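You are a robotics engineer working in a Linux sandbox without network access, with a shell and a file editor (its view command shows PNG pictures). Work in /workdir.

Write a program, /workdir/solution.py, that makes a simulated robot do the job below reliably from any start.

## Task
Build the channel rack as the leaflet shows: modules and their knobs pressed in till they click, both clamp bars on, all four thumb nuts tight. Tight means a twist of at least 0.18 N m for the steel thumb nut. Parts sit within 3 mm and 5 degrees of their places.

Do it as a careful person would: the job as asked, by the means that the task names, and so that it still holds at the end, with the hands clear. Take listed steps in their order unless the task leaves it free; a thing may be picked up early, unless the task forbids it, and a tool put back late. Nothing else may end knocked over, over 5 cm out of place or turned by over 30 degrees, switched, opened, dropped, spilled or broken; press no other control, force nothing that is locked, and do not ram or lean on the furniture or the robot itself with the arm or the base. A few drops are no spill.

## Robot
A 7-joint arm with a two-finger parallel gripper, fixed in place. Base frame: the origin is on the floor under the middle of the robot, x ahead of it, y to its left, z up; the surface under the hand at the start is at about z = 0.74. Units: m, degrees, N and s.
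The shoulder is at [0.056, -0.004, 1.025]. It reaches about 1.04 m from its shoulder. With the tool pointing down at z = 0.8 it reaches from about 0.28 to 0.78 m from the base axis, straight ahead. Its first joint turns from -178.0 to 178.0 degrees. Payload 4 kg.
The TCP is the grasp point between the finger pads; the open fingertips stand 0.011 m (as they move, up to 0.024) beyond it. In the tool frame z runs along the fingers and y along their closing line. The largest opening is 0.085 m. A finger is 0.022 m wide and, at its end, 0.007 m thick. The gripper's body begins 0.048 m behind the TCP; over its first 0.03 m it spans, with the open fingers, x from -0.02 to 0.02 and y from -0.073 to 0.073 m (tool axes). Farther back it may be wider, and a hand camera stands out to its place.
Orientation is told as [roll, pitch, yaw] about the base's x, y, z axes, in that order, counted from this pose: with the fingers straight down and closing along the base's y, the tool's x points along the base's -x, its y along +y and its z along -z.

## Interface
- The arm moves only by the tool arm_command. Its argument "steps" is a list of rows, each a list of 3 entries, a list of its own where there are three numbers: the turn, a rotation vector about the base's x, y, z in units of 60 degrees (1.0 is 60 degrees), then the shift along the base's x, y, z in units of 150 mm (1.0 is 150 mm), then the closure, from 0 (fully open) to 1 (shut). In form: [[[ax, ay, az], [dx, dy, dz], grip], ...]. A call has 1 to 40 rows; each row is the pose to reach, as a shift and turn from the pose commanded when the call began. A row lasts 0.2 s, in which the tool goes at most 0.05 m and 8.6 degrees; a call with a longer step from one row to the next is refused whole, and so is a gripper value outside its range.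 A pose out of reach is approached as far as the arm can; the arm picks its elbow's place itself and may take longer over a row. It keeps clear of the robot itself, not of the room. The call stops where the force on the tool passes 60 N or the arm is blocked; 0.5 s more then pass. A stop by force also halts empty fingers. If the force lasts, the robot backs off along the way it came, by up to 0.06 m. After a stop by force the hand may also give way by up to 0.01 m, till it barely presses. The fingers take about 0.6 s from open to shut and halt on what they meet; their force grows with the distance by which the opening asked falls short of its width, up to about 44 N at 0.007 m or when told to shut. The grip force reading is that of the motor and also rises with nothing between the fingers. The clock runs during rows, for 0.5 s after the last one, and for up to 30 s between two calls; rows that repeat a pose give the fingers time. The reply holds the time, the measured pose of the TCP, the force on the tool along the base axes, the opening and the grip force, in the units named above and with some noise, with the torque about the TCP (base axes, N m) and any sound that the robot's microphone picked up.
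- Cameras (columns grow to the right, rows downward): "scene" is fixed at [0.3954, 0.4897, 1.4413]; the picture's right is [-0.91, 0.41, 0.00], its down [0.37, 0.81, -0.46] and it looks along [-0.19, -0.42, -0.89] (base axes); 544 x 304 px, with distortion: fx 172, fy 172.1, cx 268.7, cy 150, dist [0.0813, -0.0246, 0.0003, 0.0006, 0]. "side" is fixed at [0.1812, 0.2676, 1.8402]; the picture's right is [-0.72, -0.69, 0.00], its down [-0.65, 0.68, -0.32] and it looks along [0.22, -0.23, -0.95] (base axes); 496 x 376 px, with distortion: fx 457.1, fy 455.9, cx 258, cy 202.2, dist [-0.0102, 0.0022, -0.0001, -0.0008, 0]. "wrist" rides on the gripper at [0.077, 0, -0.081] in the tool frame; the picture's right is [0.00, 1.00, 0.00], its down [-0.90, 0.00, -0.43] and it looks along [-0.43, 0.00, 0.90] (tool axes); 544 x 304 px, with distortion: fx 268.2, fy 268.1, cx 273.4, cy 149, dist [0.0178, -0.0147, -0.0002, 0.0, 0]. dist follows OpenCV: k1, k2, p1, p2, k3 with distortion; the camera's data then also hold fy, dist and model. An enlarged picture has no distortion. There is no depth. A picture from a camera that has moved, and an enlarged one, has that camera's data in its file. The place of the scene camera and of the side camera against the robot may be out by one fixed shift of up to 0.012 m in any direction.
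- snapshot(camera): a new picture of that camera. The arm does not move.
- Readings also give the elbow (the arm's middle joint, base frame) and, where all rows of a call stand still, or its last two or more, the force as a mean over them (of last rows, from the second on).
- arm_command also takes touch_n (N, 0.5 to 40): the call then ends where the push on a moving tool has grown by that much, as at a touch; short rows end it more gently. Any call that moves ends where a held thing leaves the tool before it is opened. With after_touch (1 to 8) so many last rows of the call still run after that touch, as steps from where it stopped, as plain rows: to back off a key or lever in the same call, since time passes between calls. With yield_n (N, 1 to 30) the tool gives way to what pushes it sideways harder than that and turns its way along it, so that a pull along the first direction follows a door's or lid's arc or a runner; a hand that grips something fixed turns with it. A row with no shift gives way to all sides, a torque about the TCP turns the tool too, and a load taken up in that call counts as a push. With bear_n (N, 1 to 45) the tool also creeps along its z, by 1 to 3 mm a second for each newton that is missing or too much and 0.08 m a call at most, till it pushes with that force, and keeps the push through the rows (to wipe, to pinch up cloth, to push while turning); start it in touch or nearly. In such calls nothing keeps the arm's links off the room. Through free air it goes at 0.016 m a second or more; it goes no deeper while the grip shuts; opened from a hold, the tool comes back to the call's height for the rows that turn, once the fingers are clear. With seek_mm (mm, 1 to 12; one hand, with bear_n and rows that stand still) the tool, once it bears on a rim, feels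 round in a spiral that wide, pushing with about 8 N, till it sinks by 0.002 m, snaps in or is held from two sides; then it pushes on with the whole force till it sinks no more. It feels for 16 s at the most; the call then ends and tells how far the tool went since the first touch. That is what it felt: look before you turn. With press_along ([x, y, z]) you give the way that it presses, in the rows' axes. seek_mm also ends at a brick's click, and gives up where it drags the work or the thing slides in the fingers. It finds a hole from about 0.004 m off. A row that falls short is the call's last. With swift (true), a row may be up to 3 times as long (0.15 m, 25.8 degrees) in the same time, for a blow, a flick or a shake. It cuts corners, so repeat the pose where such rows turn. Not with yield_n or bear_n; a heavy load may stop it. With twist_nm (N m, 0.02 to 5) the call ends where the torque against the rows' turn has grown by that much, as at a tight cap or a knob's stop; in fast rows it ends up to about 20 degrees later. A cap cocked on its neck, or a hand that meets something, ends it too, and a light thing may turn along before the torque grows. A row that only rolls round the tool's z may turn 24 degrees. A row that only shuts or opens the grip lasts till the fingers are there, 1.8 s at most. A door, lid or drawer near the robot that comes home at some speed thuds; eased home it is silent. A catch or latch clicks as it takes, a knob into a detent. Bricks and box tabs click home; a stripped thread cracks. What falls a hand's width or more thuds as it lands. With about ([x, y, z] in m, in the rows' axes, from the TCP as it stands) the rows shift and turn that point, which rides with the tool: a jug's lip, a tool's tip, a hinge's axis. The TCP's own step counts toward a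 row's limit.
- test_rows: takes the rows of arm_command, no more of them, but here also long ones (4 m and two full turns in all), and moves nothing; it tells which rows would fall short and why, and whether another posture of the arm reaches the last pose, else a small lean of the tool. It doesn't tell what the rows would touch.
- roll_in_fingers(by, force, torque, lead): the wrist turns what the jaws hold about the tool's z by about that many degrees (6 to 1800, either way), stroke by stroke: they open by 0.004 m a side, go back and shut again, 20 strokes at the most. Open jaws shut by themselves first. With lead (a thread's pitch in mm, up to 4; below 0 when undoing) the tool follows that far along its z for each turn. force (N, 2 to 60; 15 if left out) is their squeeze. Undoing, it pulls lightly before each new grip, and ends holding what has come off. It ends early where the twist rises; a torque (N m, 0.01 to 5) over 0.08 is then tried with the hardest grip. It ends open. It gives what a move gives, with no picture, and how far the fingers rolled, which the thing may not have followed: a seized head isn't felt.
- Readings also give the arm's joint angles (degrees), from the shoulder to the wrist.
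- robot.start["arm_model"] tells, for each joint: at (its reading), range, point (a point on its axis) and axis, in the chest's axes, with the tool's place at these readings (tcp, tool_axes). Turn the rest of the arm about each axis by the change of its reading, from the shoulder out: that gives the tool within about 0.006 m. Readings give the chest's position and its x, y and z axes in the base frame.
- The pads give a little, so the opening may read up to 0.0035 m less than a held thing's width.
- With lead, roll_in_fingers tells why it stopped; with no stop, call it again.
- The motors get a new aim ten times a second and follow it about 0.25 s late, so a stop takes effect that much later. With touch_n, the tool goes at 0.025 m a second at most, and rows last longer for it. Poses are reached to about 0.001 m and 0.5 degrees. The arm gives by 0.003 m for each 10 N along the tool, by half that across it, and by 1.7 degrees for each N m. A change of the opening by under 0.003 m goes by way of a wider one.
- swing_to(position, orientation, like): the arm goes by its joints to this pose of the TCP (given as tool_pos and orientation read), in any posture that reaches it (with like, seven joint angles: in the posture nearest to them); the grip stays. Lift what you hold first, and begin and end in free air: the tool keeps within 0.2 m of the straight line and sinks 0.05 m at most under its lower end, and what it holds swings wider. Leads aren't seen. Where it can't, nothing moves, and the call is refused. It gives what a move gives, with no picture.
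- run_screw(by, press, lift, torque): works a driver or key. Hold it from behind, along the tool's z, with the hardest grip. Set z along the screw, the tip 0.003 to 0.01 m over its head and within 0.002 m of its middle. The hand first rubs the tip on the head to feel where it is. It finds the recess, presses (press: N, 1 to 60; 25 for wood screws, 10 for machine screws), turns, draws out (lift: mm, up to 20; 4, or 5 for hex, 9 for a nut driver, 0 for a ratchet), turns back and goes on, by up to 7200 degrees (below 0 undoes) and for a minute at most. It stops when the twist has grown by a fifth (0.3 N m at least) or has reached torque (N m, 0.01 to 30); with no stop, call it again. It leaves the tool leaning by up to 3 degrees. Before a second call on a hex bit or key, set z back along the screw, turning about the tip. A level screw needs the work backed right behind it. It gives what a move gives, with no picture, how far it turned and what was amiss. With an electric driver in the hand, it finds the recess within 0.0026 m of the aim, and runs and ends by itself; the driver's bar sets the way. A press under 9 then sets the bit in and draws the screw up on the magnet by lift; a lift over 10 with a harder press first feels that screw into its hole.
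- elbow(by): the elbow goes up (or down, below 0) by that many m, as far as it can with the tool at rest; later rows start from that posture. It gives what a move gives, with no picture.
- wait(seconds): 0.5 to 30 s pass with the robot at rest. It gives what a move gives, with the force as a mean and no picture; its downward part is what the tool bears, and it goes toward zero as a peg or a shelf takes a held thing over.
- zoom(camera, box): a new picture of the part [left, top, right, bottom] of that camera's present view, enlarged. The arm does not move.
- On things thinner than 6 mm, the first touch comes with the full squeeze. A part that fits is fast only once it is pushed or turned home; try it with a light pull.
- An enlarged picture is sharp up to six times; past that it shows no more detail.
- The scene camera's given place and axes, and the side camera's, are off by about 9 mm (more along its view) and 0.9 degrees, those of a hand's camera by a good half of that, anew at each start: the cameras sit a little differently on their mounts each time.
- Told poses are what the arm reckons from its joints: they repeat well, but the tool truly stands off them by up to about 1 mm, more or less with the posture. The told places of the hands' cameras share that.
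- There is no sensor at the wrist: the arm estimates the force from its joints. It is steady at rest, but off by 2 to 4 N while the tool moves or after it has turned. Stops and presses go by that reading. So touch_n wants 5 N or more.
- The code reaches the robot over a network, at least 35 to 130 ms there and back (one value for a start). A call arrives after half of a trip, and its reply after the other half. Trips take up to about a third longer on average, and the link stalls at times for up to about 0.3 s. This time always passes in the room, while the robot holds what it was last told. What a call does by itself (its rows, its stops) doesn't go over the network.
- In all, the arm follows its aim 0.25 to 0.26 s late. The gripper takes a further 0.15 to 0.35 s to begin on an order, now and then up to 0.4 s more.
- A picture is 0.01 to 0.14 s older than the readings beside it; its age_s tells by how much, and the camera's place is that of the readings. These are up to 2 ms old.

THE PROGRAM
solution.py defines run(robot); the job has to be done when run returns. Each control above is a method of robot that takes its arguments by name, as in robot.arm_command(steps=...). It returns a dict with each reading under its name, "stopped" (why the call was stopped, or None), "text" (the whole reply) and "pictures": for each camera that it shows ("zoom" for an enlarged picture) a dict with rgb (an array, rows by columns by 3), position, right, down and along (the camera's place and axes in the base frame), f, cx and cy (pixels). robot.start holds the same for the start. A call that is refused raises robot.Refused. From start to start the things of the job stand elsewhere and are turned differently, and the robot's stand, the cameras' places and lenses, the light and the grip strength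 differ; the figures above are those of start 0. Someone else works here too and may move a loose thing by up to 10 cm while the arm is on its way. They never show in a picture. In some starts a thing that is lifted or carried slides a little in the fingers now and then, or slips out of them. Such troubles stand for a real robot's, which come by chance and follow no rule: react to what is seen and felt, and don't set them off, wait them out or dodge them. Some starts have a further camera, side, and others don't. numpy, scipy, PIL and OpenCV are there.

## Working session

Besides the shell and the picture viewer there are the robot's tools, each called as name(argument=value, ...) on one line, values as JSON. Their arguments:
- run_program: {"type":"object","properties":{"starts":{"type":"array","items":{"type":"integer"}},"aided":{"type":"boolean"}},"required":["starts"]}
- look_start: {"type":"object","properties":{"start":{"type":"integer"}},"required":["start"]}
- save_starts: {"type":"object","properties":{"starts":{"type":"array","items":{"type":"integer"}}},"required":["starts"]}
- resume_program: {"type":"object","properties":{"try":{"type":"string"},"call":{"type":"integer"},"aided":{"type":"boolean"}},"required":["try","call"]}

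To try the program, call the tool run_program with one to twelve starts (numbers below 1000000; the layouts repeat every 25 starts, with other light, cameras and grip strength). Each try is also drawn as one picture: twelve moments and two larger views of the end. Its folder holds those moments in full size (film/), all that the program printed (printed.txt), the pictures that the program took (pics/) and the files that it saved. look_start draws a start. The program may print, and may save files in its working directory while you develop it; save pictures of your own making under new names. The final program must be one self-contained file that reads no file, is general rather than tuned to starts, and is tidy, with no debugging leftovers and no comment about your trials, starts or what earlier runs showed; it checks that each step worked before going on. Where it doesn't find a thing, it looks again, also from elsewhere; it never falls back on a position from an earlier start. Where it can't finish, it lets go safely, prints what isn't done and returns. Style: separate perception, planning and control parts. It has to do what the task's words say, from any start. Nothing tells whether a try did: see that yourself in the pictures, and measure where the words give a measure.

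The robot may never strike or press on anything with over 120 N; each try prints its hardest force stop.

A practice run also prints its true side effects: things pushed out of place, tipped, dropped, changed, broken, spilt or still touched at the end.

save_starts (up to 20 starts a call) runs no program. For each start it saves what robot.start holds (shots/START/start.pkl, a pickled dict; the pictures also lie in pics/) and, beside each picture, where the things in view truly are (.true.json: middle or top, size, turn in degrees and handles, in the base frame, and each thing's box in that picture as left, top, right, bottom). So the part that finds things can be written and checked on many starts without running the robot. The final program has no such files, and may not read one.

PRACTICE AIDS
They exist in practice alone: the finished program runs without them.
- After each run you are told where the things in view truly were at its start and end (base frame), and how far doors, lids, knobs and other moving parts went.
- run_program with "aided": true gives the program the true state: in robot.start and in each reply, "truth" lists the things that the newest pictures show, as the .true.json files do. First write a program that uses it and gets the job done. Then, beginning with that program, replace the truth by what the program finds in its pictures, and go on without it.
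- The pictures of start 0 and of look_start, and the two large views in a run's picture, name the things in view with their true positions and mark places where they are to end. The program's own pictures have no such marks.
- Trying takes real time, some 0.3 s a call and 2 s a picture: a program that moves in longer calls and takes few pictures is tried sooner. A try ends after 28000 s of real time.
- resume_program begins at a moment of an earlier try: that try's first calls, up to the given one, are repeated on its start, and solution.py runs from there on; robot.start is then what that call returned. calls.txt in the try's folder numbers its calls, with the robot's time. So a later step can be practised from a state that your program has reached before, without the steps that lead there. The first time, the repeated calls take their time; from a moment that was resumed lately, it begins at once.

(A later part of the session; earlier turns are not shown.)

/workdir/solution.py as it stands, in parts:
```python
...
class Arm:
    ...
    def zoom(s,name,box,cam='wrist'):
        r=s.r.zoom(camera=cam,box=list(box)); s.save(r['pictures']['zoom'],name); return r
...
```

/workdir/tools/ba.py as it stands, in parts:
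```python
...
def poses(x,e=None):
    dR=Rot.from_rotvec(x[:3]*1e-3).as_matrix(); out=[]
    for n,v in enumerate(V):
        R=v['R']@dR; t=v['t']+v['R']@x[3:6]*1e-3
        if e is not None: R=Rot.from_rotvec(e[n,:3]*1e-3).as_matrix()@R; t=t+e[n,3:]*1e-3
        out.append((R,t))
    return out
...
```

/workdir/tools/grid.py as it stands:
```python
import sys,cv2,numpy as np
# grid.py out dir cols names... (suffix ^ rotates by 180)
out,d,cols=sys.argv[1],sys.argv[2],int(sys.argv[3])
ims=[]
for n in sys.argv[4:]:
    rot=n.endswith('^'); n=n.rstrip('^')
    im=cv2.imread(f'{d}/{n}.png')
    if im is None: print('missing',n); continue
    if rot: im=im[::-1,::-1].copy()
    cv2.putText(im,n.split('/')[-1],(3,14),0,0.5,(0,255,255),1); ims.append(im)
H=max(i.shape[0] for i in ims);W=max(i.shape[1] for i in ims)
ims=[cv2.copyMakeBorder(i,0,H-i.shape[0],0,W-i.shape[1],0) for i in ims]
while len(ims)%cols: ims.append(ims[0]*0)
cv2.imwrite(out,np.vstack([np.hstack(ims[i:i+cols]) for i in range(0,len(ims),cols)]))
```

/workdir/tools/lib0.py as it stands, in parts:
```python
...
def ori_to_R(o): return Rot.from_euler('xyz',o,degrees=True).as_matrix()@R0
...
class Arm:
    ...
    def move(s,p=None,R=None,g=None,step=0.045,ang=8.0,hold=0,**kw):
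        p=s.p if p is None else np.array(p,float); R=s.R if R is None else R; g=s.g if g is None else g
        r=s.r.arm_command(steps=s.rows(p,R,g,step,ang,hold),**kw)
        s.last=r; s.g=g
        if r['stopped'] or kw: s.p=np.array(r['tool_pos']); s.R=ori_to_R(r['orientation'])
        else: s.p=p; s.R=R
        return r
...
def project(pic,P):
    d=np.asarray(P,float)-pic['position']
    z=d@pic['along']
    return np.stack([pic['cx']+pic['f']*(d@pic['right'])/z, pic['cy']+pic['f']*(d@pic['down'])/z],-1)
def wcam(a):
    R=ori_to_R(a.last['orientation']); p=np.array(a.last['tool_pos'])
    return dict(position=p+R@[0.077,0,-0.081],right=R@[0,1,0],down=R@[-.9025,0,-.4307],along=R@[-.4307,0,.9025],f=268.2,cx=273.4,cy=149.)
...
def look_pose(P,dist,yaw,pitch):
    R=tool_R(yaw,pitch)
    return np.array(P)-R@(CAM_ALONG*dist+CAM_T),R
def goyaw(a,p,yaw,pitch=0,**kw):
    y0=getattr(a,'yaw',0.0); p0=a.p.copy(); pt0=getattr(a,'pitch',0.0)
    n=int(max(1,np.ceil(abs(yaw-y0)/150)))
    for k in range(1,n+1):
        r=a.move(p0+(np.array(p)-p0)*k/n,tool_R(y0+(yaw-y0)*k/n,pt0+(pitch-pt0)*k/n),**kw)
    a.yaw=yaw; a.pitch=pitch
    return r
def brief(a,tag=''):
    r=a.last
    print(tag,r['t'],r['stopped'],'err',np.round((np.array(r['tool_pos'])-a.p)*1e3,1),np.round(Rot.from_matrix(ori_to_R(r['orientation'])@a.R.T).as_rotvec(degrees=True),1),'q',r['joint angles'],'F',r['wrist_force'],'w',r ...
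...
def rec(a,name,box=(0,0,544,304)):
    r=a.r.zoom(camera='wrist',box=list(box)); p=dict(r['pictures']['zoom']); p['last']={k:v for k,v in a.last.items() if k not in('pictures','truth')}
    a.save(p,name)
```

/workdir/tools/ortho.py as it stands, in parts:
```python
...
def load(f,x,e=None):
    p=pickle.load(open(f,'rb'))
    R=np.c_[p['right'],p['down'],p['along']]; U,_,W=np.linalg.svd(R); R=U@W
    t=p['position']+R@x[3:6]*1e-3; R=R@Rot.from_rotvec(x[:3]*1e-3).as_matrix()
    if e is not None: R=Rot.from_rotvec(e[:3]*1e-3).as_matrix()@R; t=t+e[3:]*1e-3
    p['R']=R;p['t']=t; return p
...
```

View /workdir/view/a.png

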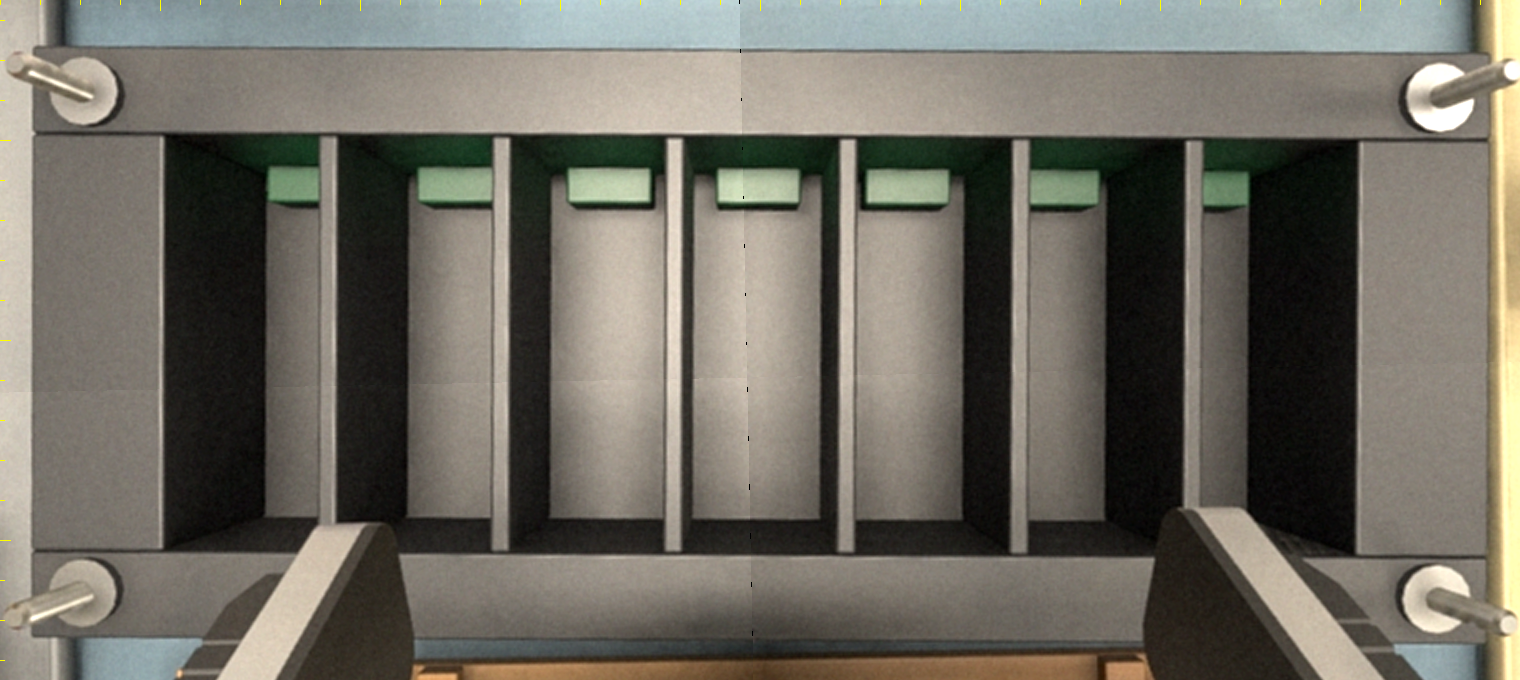

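```bash
cd /workdir && cat >> tools/lib0.py <<'E'
def rec_at(a,name,P,k):
    u,v=project(wcam(a),P); w,h=272/k,152/k
    u=np.clip(u,w,544-w); v=np.clip(v,h,304-h)
    rec(a,name,[int(u-w),int(v-h),int(u+w),int(v+h)])
def shot(a,name,P,dist,yaw,pitch,k,safe=1.0):
    p,R=look_pose(P,dist,yaw,pitch)
    goyaw(a,p,yaw,pitch,hold=2); a.r.elbow(by=0.3); a.move(hold=1); brief(a,name); rec_at(a,name,P,k)
E
cat > exp1.py <<'E'
def run(robot):
    a=Arm(robot)
    a.move([0.45,0.0,1.02])
    M=[0.378,0.207,0.79]
    shot(a,'m_a',M,.27,45,0,3)
    shot(a,'m_top',M,.25,90,25,3)
    shot(a,'m_side',M,.27,90,-35,3)
    shot(a,'m_top2',M,.25,180,25,2)
    shot(a,'m_end',M,.27,180,-25,4)
    shot(a,'m_side2',M,.27,270,-30,3)
    S=[0.42,-0.207,0.815]
    shot(a,'s_top',S,.22,180,25,6)
    shot(a,'s_side',S,.25,90,-35,6)
    B=[0.369,-0.215,0.766]
    shot(a,'b_top',B,.25,180,25,6)
    shot(a,'b_side',B,.25,90,-35,5)
    K=[0.45,-0.484,0.753]
    shot(a,'k_top',K,.2,130,25,6)
    shot(a,'k_side',K,.22,130,-30,6)
    N=[0.265,-0.265,0.745]
    shot(a,'n_top',N,.2,130,25,6)
    shot(a,'n_side',N,.22,130,-35,6)
    shot(a,'L_a',[.72,-.04,.88],.45,90,25,1)
    shot(a,'L_b',[.72,-.04,.88],.45,20,-15,1)
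    shot(a,'L_c',[.72,-.04,.88],.5,90,-15,1)
    for g in (0,.5,.75,.88,1):
        a.move(g=g,hold=5); brief(a); rec(a,f'g{int(g*100)}')
E
cat tools/lib0.py exp1.py > solution.py
```

```text
(no output)
```

run_program(starts=[0])

```text
start 0: the program ran to its end; ended at 108 s after 79 calls; force stops 0; side effects: none; picture: runs/007_start0/film.png
truly, at the start (base frame, m): rack case middle [0.483, -0.044, 0.785], turned -91.0 degrees; clamp bar middle [0.319, -0.05, 0.761], turned -90.0 degrees; clamp bar middle [0.369, -0.05, 0.761], turned -90.0 degrees; white power module middle [0.501, -0.333, 0.781], turned -14.0 degrees; red preamp module middle [0.378, 0.207, 0.781], turned -90.0 degrees; yellow gate module middle [0.54, 0.28, 0.781], turned -90.0 degrees; blue equaliser module middle [0.516, 0.449, 0.777], turned 88.0 degrees; orange compressor module middle [0.662, 0.207, 0.78], turned 96.0 degrees; purple delay module middle [0.617, 0.103, 0.777], turned 179.0 degrees; green output module middle [0.378, 0.332, 0.781], turned 127.0 degrees; red knob middle [0.45, -0.484, 0.753], turned -99.0 degrees; yellow knob middle [0.267, -0.332, 0.749], turned 17.0 degrees; blue knob middle [0.397, -0.551, 0.749], turned 27.0 degrees; orange knob middle [0.488, -0.556, 0.749], turned 32.0 degrees; purple knob middle [0.303, -0.541, 0.749], turned -107.0 degrees; green knob middle [0.686, -0.319, 0.749], turned -1.0 degrees
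truly, at the end (base frame, m): rack case middle [0.483, -0.044, 0.785], turned -91.0 degrees; clamp bar middle [0.319, -0.05, 0.761], turned -90.0 degrees; clamp bar middle [0.369, -0.05, 0.761], turned -90.0 degrees; white power module middle [0.501, -0.333, 0.781], turned -14.0 degrees; red preamp module middle [0.378, 0.207, 0.781], turned -90.0 degrees; yellow gate module middle [0.54, 0.28, 0.781], turned -90.0 degrees; blue equaliser module middle [0.516, 0.449, 0.777], turned 88.0 degrees; orange compressor module middle [0.662, 0.207, 0.78], turned 96.0 degrees; purple delay module middle [0.617, 0.103, 0.777], turned 179.0 degrees; green output module middle [0.378, 0.332, 0.781], turned 127.0 degrees; red knob middle [0.45, -0.484, 0.753], turned -99.0 degrees; yellow knob middle [0.267, -0.332, 0.749], turned 17.0 degrees; blue knob middle [0.397, -0.551, 0.749], turned 27.0 degrees; orange knob middle [0.488, -0.556, 0.749], turned 32.0 degrees; purple knob middle [0.303, -0.541, 0.749], turned -107.0 degrees; green knob middle [0.686, -0.319, 0.749], turned -1.0 degrees
9, -27.7] F [-2.2, -1.8, 0.1] w 0.0853 0.1 T24.1
m_side2 35.0 None err [ 0.3  0.2 -0.2] [-0.  -0.1 -0. ] q [49.2, 45.5, -13.4, 72.7, 23.5, 90.3, 23.2] F [-2.7, -3.3, -1.3] w 0.0853 0.1 T29.9
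s_top 41.0 None err [-0.1  0.   0.3] [ 0.  -0.1  0. ] q [-41.4, 9.4, 6.3, 127.7, -39.3, 31.3, 79.4] F [-2.8, -0.8, -0.8] w 0.0853 0.1 T35.6
s_side 47.3 None err [-0.1  0.2 -0.3] [ 0.   0.1 -0. ] q [-43.9, 50.8, 22.0, 64.4, -32.4, 100.2, -23.3] F [-0.3, -0.5, -1.4] w 0.0853 0.1 T41.2
b_top 53.4 None err [ 0.3  0.3 -0.1] [ 0.1  0.3 -0.4] q [-66.7, 9.8, -12.3, 132.9, -39.9, 28.6, 88.4] F [-1.6, -1.5, -0.5] w 0.0853 0.1 T48.0
b_side 59.8 None err [-0.1  0.3 -0.1] [-0.1 -0.1  0.1] q [-53.6, 50.5, 9.5, 73.0, -23.1, 89.4, -21.2] F [-2.1, -1.0, 0.2] w 0.0853 0.1 T54.0
k_top 64.8 None err [0.1 0.1 0.3] [0.2 0.1 0.1] q [-49.2, 36.3, 3.8, 102.2, -10.3, 16.9, 11.1] F [-1.9, -1.5, 0.3] w 0.0853 0.2 T60.1
k_side 69.4 None err [-22.7  27.4   0.5] [-14.2 -11.6  -0.1] q [-50.5, 77.0, 9.4, 7.2, -8.7, 107.6, 1.6] F [-1.7, -2.0, 0.0] w 0.0853 0.0 T65.9
n_top 75.5 None err [ 45.7 -53.6   2.4] [-2.4 -2.1 -0.1] q [-66.4, 21.7, -15.9, 144.8, -17.2, -14.7, 20.8] F [-3.4, -2.6, -1.5] w 0.0853 0.1 T72.6
n_side 80.9 None err [ 45.1 -53.    2. ] [-2.8 -2.1 -0.3] q [-47.3, 60.3, 9.9, 55.8, -6.2, 96.0, 5.4] F [-1.7, -2.1, 0.7] w 0.0853 0.0 T78.3
L_a 86.5 None err [ -57.5 -134.1  -97.6] [11.2  4.8  9.4] q [-4.9, 53.1, 21.3, 8.2, -3.7, 117.6, -63.9] F [-1.1, -1.6, -0.6] w 0.0853 0.1 T84.8
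L_b 91.8 None err [ -57.  -133.9  -97.6] [  1.6 -11.   10.3] q [-27.6, 16.0, 23.5, 90.8, -33.2, 69.7, -89.0] F [1.1, 1.4, 0.0] w 0.0853 0.0 T89.9
L_c 96.3 None err [-137.5  -63.8 -113.9] [ 10.3  -5.  -20. ] q [-43.5, 57.4, 13.7, 11.0, -40.5, 118.0, -75.4] F [-1.4, -1.5, -0.1] w 0.0853 0.1 T94.9
 98.3 None err [-137.5  -63.8 -113.9] [ 10.3  -5.  -20. ] q [-43.5, 57.4, 13.7, 11.0, -40.5, 118.0, -75.4] F [-1.1, -1.8, 0.3] w 0.0853 0.1 T97.4
 100.9 None err [-137.5  -63.8 -113.9] [ 10.3  -5.  -20. ] q [-43.5, 57.4, 13.7, 11.0, -40.5, 118.0, -75.4] F [-1.6, -1.9, 0.2] w 0.0424 0.1 T99.9
 103.3 None err [-137.5  -63.8 -113.9] [ 10.3  -5.  -20. ] q [-43.5, 57.4, 13.7, 11.0, -40.5, 118.0, -75.4] F [-1.5, -1.2, 0.2] w 0.0212 0.0 T103.3
 105.5 None err [-137.5  -63.8 -113.9] [ 10.3  -5.  -20. ] q [-43.5, 57.4, 13.7, 11.0, -40.5, 118.0, -75.4] F [-1.2, -1.2, 0.2] w 0.0105 0.0 T105.7
 107.7 None err [-137.5  -63.8 -113.9] [ 10.3  -5.  -20. ] q [-43.5, 57.4, 13.7, 11.0, -40.5, 118.0, -75.4] F [-0.7, -1.6, -0.1] w 0.0 31.9 T108.5
```

```bash
cd /workdir; d=$(ls -d runs/* | tail -1); python3 tools/grid.py view/a.png $d 3 m_top m_side m_end s_top s_side b_top b_side k_top k_side n_side L_a L_c g50 g88 g100
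```

```text
(no output)
```

View /workdir/view/a.png

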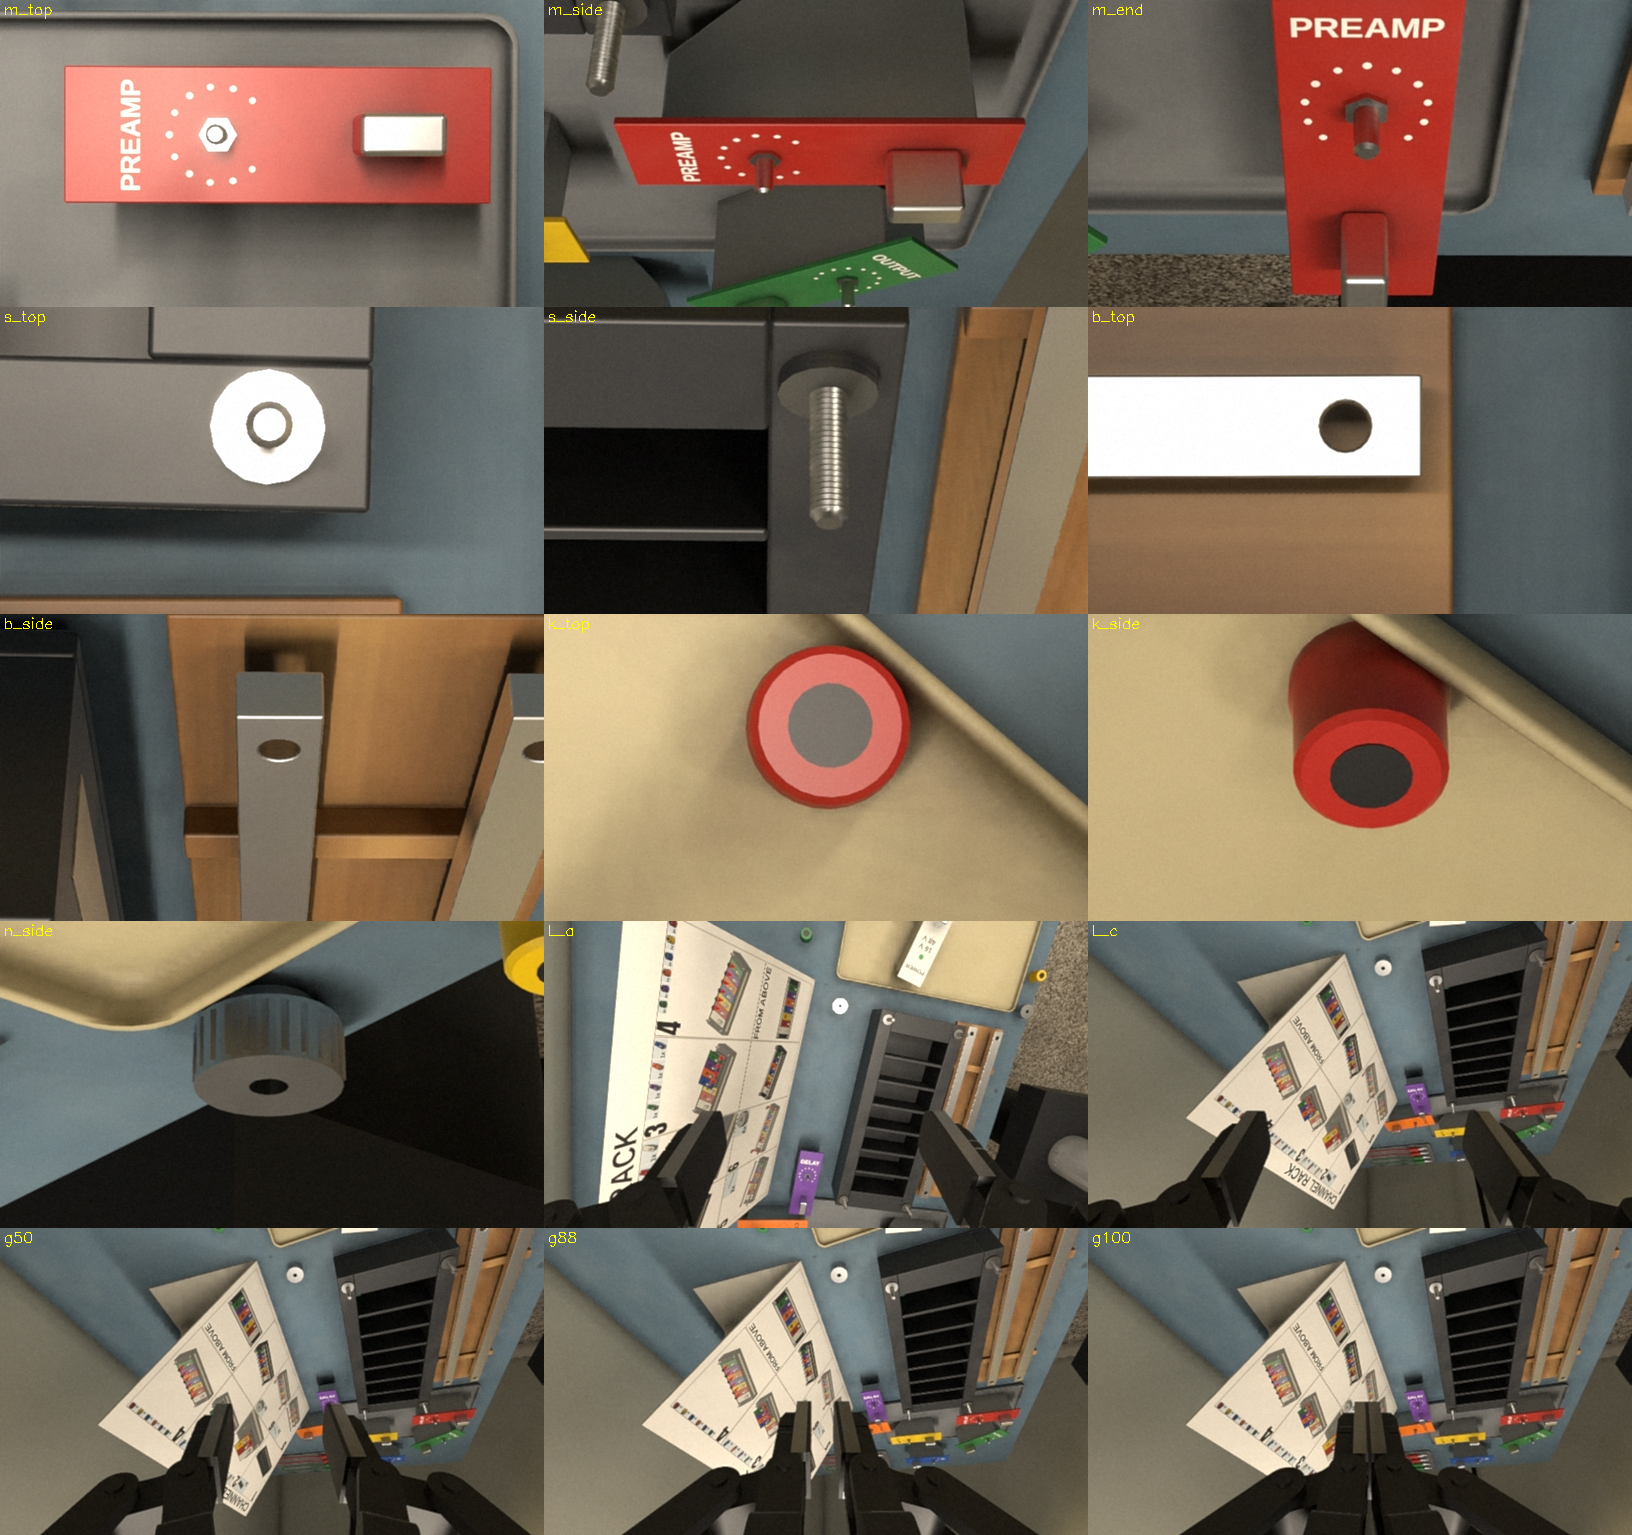

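```bash
cd /workdir && cat > /tmp/a.py <<'E'
import sys; sys.path.insert(0,'/workdir/tools')
from ortho import *
np.set_printoptions(precision=1,suppress=True)
x,y=pickle.load(open('/workdir/runs/006_start0/ba.pkl','rb'))
names='m_top m_side m_end s_top s_side b_top b_side k_top k_side n_side L_a L_c g50 g88 g100'.split()
P={n:load(f'/workdir/runs/007_start0/{n}.pkl',x) for n in names}
def ray(u,v):
    n=names[int(v//307)*3+int(u//544)]; p=P[n]; u%=544; v%=307
    d=p['R']@[(u-p['cx'])/p['f'],(v-p['cy'])/p['f'],1]; return p['t'],d/np.linalg.norm(d)
def tri(*uv):
    A=np.zeros((3,3));b=np.zeros(3)
    for u,v in uv:
        o,d=ray(u,v); M=np.eye(3)-np.outer(d,d); A+=M;b+=M@o
    return np.linalg.solve(A,b)*1e3
def onp(u,v,val,ax=2):
    o,d=ray(u,v); return (o+d*(val/1e3-o[ax])/d[ax])*1e3
print('plate corners',tri((65,66),(614,124)),tri((491,68),(1025,124)),tri((65,202),(637,184)),tri((490,203),(1000,184)))
print('shaft tip',tri((215,134),(764,190),(1367,152)),'base',tri((218,134),(765,160)))
print('handle top',tri((363,115),(893,208)),tri((446,115),(963,208)),tri((363,156),(893,222)),tri((446,156),(962,222)))
print('stud tip',tri((269,424),(829,521)),'collar',tri((268,427),(829,393)), onp(211,427,807),onp(325,427,807),'tipdia',onp(253,424,830),onp(285,424,830),onp(246,424,829),onp(292,424,829))
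print('rack corner',onp(369,511,804),onp(371,366,804),onp(151,358,804))
print('bar',tri((1345,426),(279,750)),onp(1319,426,766),onp(1372,426,766),onp(1420,376,766),onp(1420,475,766))
print('knob',tri((830,725),(1371,775)),[onp(u,725,762)-onp(830,725,762) for u in (788,759,747)])
for u,v in ((1288,700),(1293,770)): print(onp(u,v,744),onp(u,v,747),onp(u,v,761))
print('nut',onp(193,1083,750)-onp(345,1083,750),onp(249,1086,750)-onp(288,1086,750),onp(193,1083,752)-onp(345,1083,752))
o,d=ray(268,1086)
for z in (748,750,752,754): print(z,onp(268,1053,z)[:2]-onp(268,986,740)[:2])
print('body', [onp(u,v,185+4.0,1) for u,v in((664,116),(668,50),(735,8),(976,116))])
print('leaflet', tri((814,980),(1342,955)), onp(814,980,741),onp(1342,955,741),onp(1395,1103,741))
for n in ('g100',):
    p=P[n]; l=p['last']; from lib0 import ori_to_R
    R=ori_to_R(l['orientation'])
    for u,v in ((1353,1402),(1380,1402)):
        o,d=ray(u,v); o=(o-l['tool_pos'])@R; d=d@R
        print('finger',(o+d*(0.0243-o[2])/d[2])*1e3,(o+d*(0.011-o[0])/d[0])*1e3)
E
python3 /tmp/a.py
```

```text
plate corners [441.  187.3 797.4] [312.8 188.  797.4] [441.4 228.2 797.2] [312.5 228.8 797.5]
shaft tip [395.  207.8 810.7] base [395.1 207.9 799. ]
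handle top [354.1 203.  819.2] [331.6 203.  819.3] [353.5 214.2 818.8] [330.8 214.2 818.9]
stud tip [ 419.  -204.4  831.2] collar [ 418.9 -204.5  808.2] [ 418.7 -196.4  807. ] [ 418.7 -212.6  807. ] tipdia [ 418.7 -202.3  830. ] [ 418.7 -206.4  830. ] [ 418.8 -201.4  829. ] [ 418.8 -207.3  829. ]
rack corner [ 406.6 -219.1  804. ] [ 427.5 -219.4  804. ] [ 428.7 -187.7  804. ]
bar [ 368.3 -211.5  767.1] [ 368.  -207.4  766. ] [ 367.9 -215.7  766. ] [ 375.7 -223.3  766. ] [ 360.2 -223.2  766. ]
knob [ 449.2 -482.6  762.8] [array([3.9, 3.2, 0. ]), array([6.5, 5.5, 0. ]), array([7.6, 6.4, 0. ])]
[ 455.7 -473.6  744. ] [ 457.1 -475.4  747. ] [ 463.5 -483.9  761. ]
[ 447.7 -464.6  744. ] [ 449.2 -466.6  747. ] [ 456.3 -475.8  761. ]
nut [20.9 16.9  0. ] [5.4 4.4 0. ] [20.6 16.6  0. ]
748 [-6.2  7.4]
750 [-3.4  4.2]
752 [-0.6  0.9]
754 [ 2.2 -2.3]
body [array([426.6, 189. , 793.6]), array([427.5, 189. , 767.8]), array([406.1, 189. , 750.1]), array([328.1, 189. , 793.7])]
leaflet [ 660.6 -251.7  749. ] [ 659.1 -252.   741. ] [ 664.1 -248.7  741. ] [690.6 185.2 741. ]
finger [ 7.5 -5.9 24.3] [11.  -5.8 18.4]
finger [ 7.5  6.8 24.3] [11.   6.3 18.3]
```

```bash
mkdir -p /workdir/src && cd /workdir && cat > src/00_head.py <<'E'
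"""Builds the channel rack: seven modules, six knobs, two clamp bars and four thumb nuts.

The file has four parts: geometry and part drawings, perception, planning, and control.
Lengths are in metres and angles in degrees unless a name says otherwise. A pose is a 4x4 matrix.
"""
import itertools
from dataclasses import dataclass, field

import cv2
import numpy as np
from scipy.optimize import least_squares, linear_sum_assignment
from scipy.spatial.transform import Rotation

# ======================================================================================
# Geometry
# ======================================================================================

MM = 0.001
UP = np.array([0.0, 0.0, 1.0])


def pose(rotation=np.eye(3), position=(0.0, 0.0, 0.0)):
    out = np.eye(4)
    out[:3, :3] = rotation
    out[:3, 3] = position
    return out


def shift(x=0.0, y=0.0, z=0.0):
    return pose(position=(x, y, z))


def turn(axis, degrees):
    """Pose that turns about the named axis."""
    c, s = np.cos(np.radians(degrees)), np.sin(np.radians(degrees))
    i = ("xyz".index(axis) + 1) % 3
    j = (i + 1) % 3
    out = np.eye(4)
    out[i, i], out[i, j], out[j, i], out[j, j] = c, -s, s, c
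    return out


def upright(position, yaw=0.0):
    return shift(*position) @ turn("z", yaw)


def inverse(frame):
    return pose(frame[:3, :3].T, -frame[:3, :3].T @ frame[:3, 3])


def apply(frame, points):
    return np.asarray(points, float) @ frame[:3, :3].T + frame[:3, 3]


def from_twist(twist):
    """Pose from a shift and a rotation vector in radians."""
    return pose(cv2.Rodrigues(np.array(twist[3:], float))[0], twist[:3])


def to_twist(frame):
    return np.r_[frame[:3, 3], Rotation.from_matrix(frame[:3, :3]).as_rotvec()]


def unit(vectors):
    return vectors / np.maximum(np.linalg.norm(vectors, axis=-1, keepdims=True), 1e-12)


def wrap(degrees):
    return (degrees + 180.0) % 360.0 - 180.0


def bearing(vector):
    return float(np.degrees(np.arctan2(vector[1], vector[0])))


def yaw_of(frame):
    return bearing(frame[:3, 0])


def tilt_of(frame):
    return float(np.degrees(np.arccos(np.clip(frame[2, 2], -1.0, 1.0))))


def apart(a, b):
    """Horizontal distance between two poses."""
    return float(np.linalg.norm(a[:2, 3] - b[:2, 3]))


def angle_between(a, b):
    return float(np.degrees(np.linalg.norm(to_twist(inverse(a) @ b)[3:])))


def raised(frame, height):
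    return shift(z=height) @ frame


def hand_pose(position, heading, lean=0.0):
    """Tool pose with the camera toward `heading` and the fingers swung that way by `lean`."""
    return upright(position, heading) @ turn("y", -lean) @ turn("x", 180.0)


E
cat > src/30_kin.py <<'E'
class Kinematics:
    """The arm's joint model, used to choose postures and to test reach."""

    LIMIT_MARGIN = np.array([8.0, 6.0, 8.0, 1.0, 8.0, 4.0, 8.0])

    def __init__(self, start):
        model = start["arm_model"]
        chest = pose(np.array(start["chest axes"]).T, start["chest position"])
        self.rest = np.array(model["at"], float)
        self.range = np.array(model["range"], float)
        self.points = apply(chest, model["point"])
        self.axes = unit(np.array(model["axis"]) @ chest[:3, :3].T)
        self.tool = chest @ pose(np.array(model["tool_axes"]).T, model["tcp"])
        self.column = self.points[0, :2]
        self.shoulder = np.r_[self.column, self.points[1, 2]]
        self.upper = np.linalg.norm(self.points[3] - self.points[1])
        self.fore = np.linalg.norm(self.points[5] - self.points[3])
        self.hand = np.linalg.norm(self.tool[:3, 3] - self.points[5])

    def forward(self, joints):
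        """Tool pose and Jacobian at the given joint angles."""
        frame, points, axes = np.eye(4), [], []
        for point, axis, angle in zip(self.points, self.axes, np.radians(joints - self.rest)):
            points.append(frame[:3, :3] @ point + frame[:3, 3])
            axes.append(frame[:3, :3] @ axis)
            rotation = cv2.Rodrigues(axis * angle)[0]
            frame = frame @ pose(rotation, point - rotation @ point)
        tool = frame @ self.tool
        return tool, np.c_[np.cross(axes, tool[:3, 3] - np.array(points)), axes].T

    def azimuth(self, position):
        return bearing(np.asarray(position)[:2] - self.column)

    def stretch(self, tool):
        """Distance from the shoulder to the wrist."""
        return float(np.linalg.norm(tool[:3, 3] - self.hand * tool[:3, 2] - self.shoulder))

    def spans(self, tool):
        return 0.25 < self.stretch(tool) < self.upper + self.fore - 0.008

    def posture(self, tool):
        """Joint angles for a tool pose with the elbow as high as it can be, or None."""
        if not self.spans(tool):
            return None
        wrist = tool[:3, 3] - self.hand * tool[:3, 2] - self.shoulder
        span, base = np.linalg.norm(wrist), bearing(wrist)
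        bend = np.arccos((span ** 2 - self.upper ** 2 - self.fore ** 2) / (2 * self.upper * self.fore))
        lift = np.arccos(wrist[2] / span) - np.arctan2(self.fore * np.sin(bend), self.upper + self.fore * np.cos(bend))
        local = (turn("y", -np.degrees(lift + bend)) @ turn("z", -base) @ tool)[:3, :3]
        spin = np.degrees(np.arctan2(local[2, 1], -local[2, 0]))
        seed = np.array([base, np.degrees(lift), 0.0, np.degrees(bend), -bearing(local[:, 2]),
                         np.degrees(np.arccos(np.clip(local[2, 2], -1, 1))), wrap(180.0 - spin)])
        for swivel in (0.0, 20.0, -20.0, 40.0, -40.0):
            joints = self._solve(tool, seed, swivel)
            if joints is None:
                return None
            inside = np.minimum(joints - self.range[:, 0], self.range[:, 1] - joints) >= self.LIMIT_MARGIN
            if not inside[:6].all() or joints[5] < 10.0:
                if swivel == 0.0:
                    return None
            elif inside[6]:
                return joints
        return None

    def _solve(self, tool, seed, swivel):
        joints, free = seed.copy(), [0, 1, 3, 4, 5, 6]
        joints[2] = swivel
        for _ in range(30):
            now, jacobian = self.forward(joints)
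            error = np.r_[tool[:3, 3] - now[:3, 3], cv2.Rodrigues(tool[:3, :3] @ now[:3, :3].T)[0].ravel()]
            if np.linalg.norm(error) < 3e-4:
                return wrap(joints)
            jacobian = jacobian[:, free]
            step = np.degrees(np.linalg.solve(jacobian.T @ jacobian + 1e-6 * np.eye(6), jacobian.T @ error))
            joints[free] += step * min(1.0, 20.0 / np.abs(step).max())
        return None


E
cat > /tmp/a.py <<'E'
exec(open('/workdir/src/00_head.py').read()+open('/workdir/src/30_kin.py').read())
import pickle,time
np.set_printoptions(precision=4,suppress=True,linewidth=200)
for s in (0,1,5,19,33):
    d=pickle.load(open(f'/workdir/shots/{s}/start.pkl','rb')); K=Kinematics(d)
    p=d['pictures']['wrist']; C=pose(np.c_[p['right'],p['down'],p['along']],p['position'])
    print(K.upper,K.fore,K.hand,K.shoulder,(inverse(K.tool)@C)[:3].ravel(),p['cx'],p['cy'])
    print(K.rest,K.posture(K.tool))
t=time.time()
for h in (0,90,170,180,185,-90):
    T=hand_pose([.5,0,.85],h); q=K.posture(T); print(h,q)
print(K.posture(hand_pose([.93,0,.77],0,35)),K.posture(hand_pose([.6,0.2,.85],80,25)),time.time()-t)
for r in np.arange(.76,.8,.005): print(r,K.posture(hand_pose([r,0,.8],0)))
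E
python3 /tmp/a.py
```

```text
0.4207782952666888 0.3144312396399772 0.3095003231016602 [0.0601 0.     1.0249] [-0.0006 -0.9026 -0.4304  0.0776  1.     -0.0005 -0.0003  0.0007  0.0001 -0.4304  0.9026 -0.081 ] 273.4 149.0
[ -48.92   21.38    0.3    85.67   -0.17   72.99 -130.78] [ -49.1272   21.3882    0.       85.662    -0.0557   72.9894 -130.8857]
0.42076290309855874 0.3144450725942507 0.30950008077543684 [ 0.0599 -0.      1.0247] [ 0.0013 -0.9028 -0.4301  0.0761  1.      0.0012  0.0005  0.0002  0.0001 -0.4301  0.9028 -0.0813] 273.4 149.0
[ -61.44   17.26    0.57   88.06   -0.18   74.67 -118.  ] [ -61.8583   17.2757    0.       88.0442   -0.0045   74.6693 -118.1724]
0.4208961068127635 0.3144119971020603 0.30950234247911285 [0.06   0.0001 1.0249] [-0.0017 -0.9025 -0.4306  0.0763  1.     -0.0015 -0.001   0.0004  0.0002 -0.4305  0.9025 -0.0813] 273.4 149.0
[  43.74   37.49   85.98   92.58  -37.72   85.51 -135.43] [  22.7058   19.8154   40.       91.9432  -13.3634   72.9762 -160.5485]
0.4207567728046921 0.314454870797222 0.3095000646203591 [0.0598 0.     1.0249] [-0.0001 -0.9026 -0.4304  0.0773  1.      0.0001 -0.0003  0.0005  0.0003 -0.4304  0.9026 -0.0814] 273.4 149.0
[ 53.9   14.83   0.79  78.49  -0.19  86.7  126.89] [ 53.3227  14.8512   0.      78.4683   0.0125  86.6991 126.6919]
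0.4208121314791197 0.3144347309061135 0.3095000807754336 [0.0599 0.     1.0249] [ 0.001  -0.9026 -0.4303  0.0776  1.      0.0005  0.0013  0.0005 -0.001  -0.4303  0.9026 -0.081 ] 273.4 149.0
[  -6.03   26.79   34.28   74.03  -14.81   83.53 -140.89] [ -26.6709   25.        0.       73.105    -0.0016   81.8813 -153.2701]
0 [ -0.1672  31.4749   0.     104.029   -0.0108  44.5029   0.1809]
90 [ -0.1764  31.4763   0.     104.0262  -0.0108  44.5043  90.1901]
170 [-13.8177  33.3764 -20.     103.4556  15.2042  45.8128 156.1909]
180 [  13.6046   32.1758   20.      104.5749  -14.7311   45.7969 -166.0883]
185 [  13.605    32.1761   20.      104.5744  -14.7311   45.7972 -161.0888]
-90 [ -0.1653  31.4819   0.     104.015   -0.0107  44.5099 -89.821 ]
[-0.1055 73.2771  0.     39.6418 -0.1295 32.0879  0.202 ] [  7.695   42.4225   0.      88.3084 -33.7401  46.4814  95.3129] 0.007182598114013672
0.76 [-0.1043 68.9682  0.     33.2151 -0.0034 77.8235  0.1126]
0.765 [-0.1035 70.2359  0.     30.3248 -0.0031 79.446   0.1117]
0.77 [-0.1027 71.6322  0.     27.1365 -0.0029 81.2381  0.1108]
0.775 [-0.102  73.209   0.     23.529  -0.0026 83.2688  0.11  ]
0.78 [-0.1012 75.0665  0.     19.2685 -0.0023 85.6718  0.1091]
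0.785 None
0.79 None
0.795 None
0.8 None
```

```bash
cd /workdir && cat > exp1.py <<'E'
import time
np.set_printoptions(precision=2,suppress=True,linewidth=200)
DOWN=np.diag([-1.,1.,-1.])
def rd(r): return pose(Rotation.from_euler('xyz',r['orientation'],degrees=True).as_matrix()@DOWN,r['tool_pos'])
def err(a,b):
    return np.r_[(a[:3,3]-b[:3,3])*1e3,Rotation.from_matrix(a[:3,:3]@b[:3,:3].T).as_rotvec(degrees=True)]
def run(robot):
    K=Kinematics(robot.start)
    def swing(T):
        q=K.posture(T); t0=time.time()
        r=robot.swing_to(position=T[:3,3].tolist(),orientation=Rotation.from_matrix(T[:3,:3]@DOWN).as_euler('xyz',degrees=True).tolist(),like=q.tolist())
        print('swing',r['t'],'%.1fs'%(time.time()-t0),err(rd(r),T),np.array(r['joint angles'])-q); return r
    def rows(d,n=1,hold=0,rv=(0,0,0),**kw):
        st=[[list(np.array(rv)/60*k/n),list(np.array(d)/.15*k/n),0.0] for k in range(1,n+1)]
        return robot.arm_command(steps=st+[st[-1]]*hold,**kw)
    for p,h,l in (([.5,0,.98],0,0),([.4,.3,.98],170,0),([.4,.3,.98],-130,0),([.45,-.45,.95],-45,25),([.5,0,.95],0,0)):
        T=hand_pose(p,h,l); r=swing(T)
        z=robot.zoom(camera='wrist',box=[0,0,544,304]); p=z['pictures']['zoom']
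        C=pose(np.c_[p['right'],p['down'],p['along']],p['position'])
        print('   ',(inverse(rd(r))@C)[:3].ravel()*1e3)
    print(r['text']); print(z.keys(),{k:v for k,v in p.items() if k!='rgb'},p['rgb'].shape)
    cmd=T.copy()
    for d,n,hold in (([0,0,0],1,0),([0,0,0],1,3),([0,0,-.05],2,0),([0,0,0],1,0),([.0003,0,0],1,0),([.0003,0,0],1,0),([.0003,0,0],1,2),([-.0003,0,0],1,0),([-.0003,0,0],1,0),([0,.0005,0],1,0),([0,.0005,0],1,0),([0,-.0005,0],1,0),([0,0,-.01],5,0),([0,0,-.01],5,0),([0,0,.02],1,1),([.03,.02,0],1,1),([0,0,0],1,1)):
        r=rows(d,n,hold); cmd[:3,3]+=d
        print(d,hold,err(rd(r),cmd),r['wrist_force'],r['moment'])
    for a in (.2,.2,.2,-.2,-.2,-.2):
        r=rows([0,0,0],1,0,(0,0,a)); cmd[:3,:3]=turn('z',a)[:3,:3]@cmd[:3,:3]; print(a,err(rd(r),cmd))
    r=robot.wait(seconds=1); print(r['text'])
    print(robot.test_rows(steps=[[[0,0,0],[3,0,0],0]])['text'])
E
cat src/00_head.py src/30_kin.py exp1.py > solution.py
```

```text
(no output)
```

run_program(starts=[0])

```text
start 0: the program ran to its end; ended at 68 s after 35 calls; force stops 0; side effects: none; picture: runs/008_start0/film.png
truly, at the start (base frame, m): rack case middle [0.483, -0.044, 0.785], turned -91.0 degrees; clamp bar middle [0.319, -0.05, 0.761], turned -90.0 degrees; clamp bar middle [0.369, -0.05, 0.761], turned -90.0 degrees; white power module middle [0.501, -0.333, 0.781], turned -14.0 degrees; red preamp module middle [0.378, 0.207, 0.781], turned -90.0 degrees; yellow gate module middle [0.54, 0.28, 0.781], turned -90.0 degrees; blue equaliser module middle [0.516, 0.449, 0.777], turned 88.0 degrees; orange compressor module middle [0.662, 0.207, 0.78], turned 96.0 degrees; purple delay module middle [0.617, 0.103, 0.777], turned 179.0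 degrees; green output module middle [0.378, 0.332, 0.781], turned 127.0 degrees; red knob middle [0.45, -0.484, 0.753], turned -99.0 degrees; yellow knob middle [0.267, -0.332, 0.749], turned 17.0 degrees; blue knob middle [0.397, -0.551, 0.749], turned 27.0 degrees; orange knob middle [0.488, -0.556, 0.749], turned 32.0 degrees; purple knob middle [0.303, -0.541, 0.749], turned -107.0 degrees; green knob middle [0.686, -0.319, 0.749], turned -1.0 degrees
truly, at the end (base frame, m): rack case middle [0.483, -0.044, 0.785], turned -91.0 degrees; clamp bar middle [0.319, -0.05, 0.761], turned -90.0 degrees; clamp bar middle [0.369, -0.05, 0.761], turned -90.0 degrees; white power module middle [0.501, -0.333, 0.781], turned -14.0 degrees; red preamp module middle [0.378, 0.207, 0.781], turned -90.0 degrees; yellow gate module middle [0.54, 0.28, 0.781], turned -90.0 degrees; blue equaliser module middle [0.516, 0.449, 0.777], turned 88.0 degrees; orange compressor module middle [0.662, 0.207, 0.78], turned 96.0 degrees; purple delay module middle [0.617, 0.103, 0.777], turned 179.0 degrees; green output module middle [0.378, 0.332, 0.781], turned 127.0 degrees; red knob middle [0.45, -0.484, 0.753], turned -99.0 degrees; yellow knob middle [0.267, -0.332, 0.749], turned 17.0 degrees; blue knob middle [0.397, -0.551, 0.749], turned 27.0 degrees; orange knob middle [0.488, -0.556, 0.749], turned 32.0 degrees; purple knob middle [0.303, -0.541, 0.749], turned -107.0 degrees; green knob middle [0.686, -0.319, 0.749], turned -1.0 degrees
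 times; it has an f, cx and cy of its own', 'pictures']) {'position': array([0.58, 0.  , 1.03]), 'right': array([-0., -1.,  0.]), 'down': array([-0.9 ,  0.  ,  0.43]), 'along': array([-0.43, -0.  , -0.9 ]), 'f': 267.3, 'cx': 273.3, 'cy': 150.8, 'age_s': 0.035} (307, 544, 3)
[0, 0, 0] 0 [ 0.1  0.  -0.3 -0.1  0.  -0. ] [-2.0, -2.7, 0.0] [0.56, 0.0, 0.21]
[0, 0, 0] 3 [ 0.1  0.  -0.2 -0.1  0.  -0. ] [-1.9, -2.3, -0.2] [0.52, 0.08, 0.23]
[0, 0, -0.05] 0 [-0.5  0.1 -0.8 -0.1  0.1  0. ] [-1.3, -0.6, -1.6] [0.29, 0.25, -0.03]
[0, 0, 0] 0 [-0.4  0.4 -0.1 -0.1  0.  -0. ] [-0.2, -1.2, -1.2] [0.41, 0.51, 0.06]
[0.0003, 0, 0] 0 [ 0.4 -0.1 -0.2 -0.1  0.  -0. ] [-1.2, -1.7, -1.4] [0.54, 0.3, 0.09]
[0.0003, 0, 0] 0 [ 0.1  0.  -0.2 -0.1  0.  -0. ] [-1.2, -1.5, -1.5] [0.48, 0.3, 0.07]
[0.0003, 0, 0] 2 [-0.2  0.  -0.2 -0.1  0.  -0. ] [-1.3, -1.7, -0.8] [0.47, 0.2, 0.05]
[-0.0003, 0, 0] 0 [ 0.1 -0.1 -0.2 -0.1  0.  -0. ] [-1.2, -1.6, -1.0] [0.42, 0.23, 0.04]
[-0.0003, 0, 0] 0 [ 0.4  0.  -0.2 -0.1  0.  -0. ] [-1.2, -1.4, -0.9] [0.4, 0.26, 0.03]
[0, 0.0005, 0] 0 [ 0.4 -0.6 -0.2 -0.1  0.  -0. ] [-0.9, -1.5, -0.6] [0.42, 0.31, 0.03]
[0, 0.0005, 0] 0 [-0.2  0.5  0.  -0.1  0.  -0. ] [-1.1, -1.4, -0.7] [0.41, 0.24, 0.1]
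[0, -0.0005, 0] 0 [-0.2  0.9  0.1 -0.1  0.  -0. ] [-1.0, -1.6, -0.7] [0.43, 0.23, 0.02]
[0, 0, -0.01] 0 [ 0.1 -0.2  0.1 -0.1  0.1  0. ] [-2.4, -1.6, 0.7] [0.47, 0.01, 0.09]
[0, 0, -0.01] 0 [-0.3  0.  -0.1 -0.1  0.1  0. ] [-1.4, -1.4, -0.4] [0.38, 0.27, 0.0]
[0, 0, 0.02] 1 [ 0.1  0.   0.  -0.1  0.  -0. ] [-2.8, -2.2, -2.3] [0.64, -0.03, 0.06]
[0.03, 0.02, 0] 1 [ 0.3  0.2 -0.3 -0.2  0.1  0. ] [-3.6, -1.9, -1.3] [0.55, -0.19, 0.08]
[0, 0, 0] 1 [ 0.1  0.  -0.1 -0.1  0.  -0. ] [-3.0, -1.9, -1.3] [0.44, -0.07, 0.06]
0.2 [ 0.1  0.  -0.2 -0.1 -0.  -0.2]
0.2 [ 0.1  0.  -0.2 -0.1 -0.   0.1]
0.2 [ 0.1  0.  -0.2 -0.1 -0.  -0.1]
-0.2 [ 0.1  0.  -0.2 -0.1 -0.   0.1]
-0.2 [ 0.1  0.  -0.2 -0.1 -0.   0.3]
-0.2 [ 0.1  0.1 -0.2 -0.1  0.  -0. ]
t: 67.9
tool_pos: [0.5304, 0.0206, 0.8998]
orientation: [0.1, 0.0, 180.0]
wrist_force: [-2.5, -1.7, -1.5]
mean force: [-2.57, -1.55, -1.34]
moment: [0.4, -0.09, -0.06]
gripper_width: 0.0853
grasp_force: 0.1
joint angles: [2.1, 30.3, -0.4, 94.4, 0.4, 55.4, -2.7]
elbow: [0.2721, 0.003, 1.388]
chest position: [0.0001, 0.0, 1.0249]
chest axes: [[1.0, 0.0, 0.0], [0.0, 1.0, 0.0], [0.0, 0.0, 1.0]]
would fall short: row 1 (row 1: joint 4 at its end (1 is at the shoulder); short by 0.208 m and 0.0 degrees; no clear posture reaches the last pose from here)
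```

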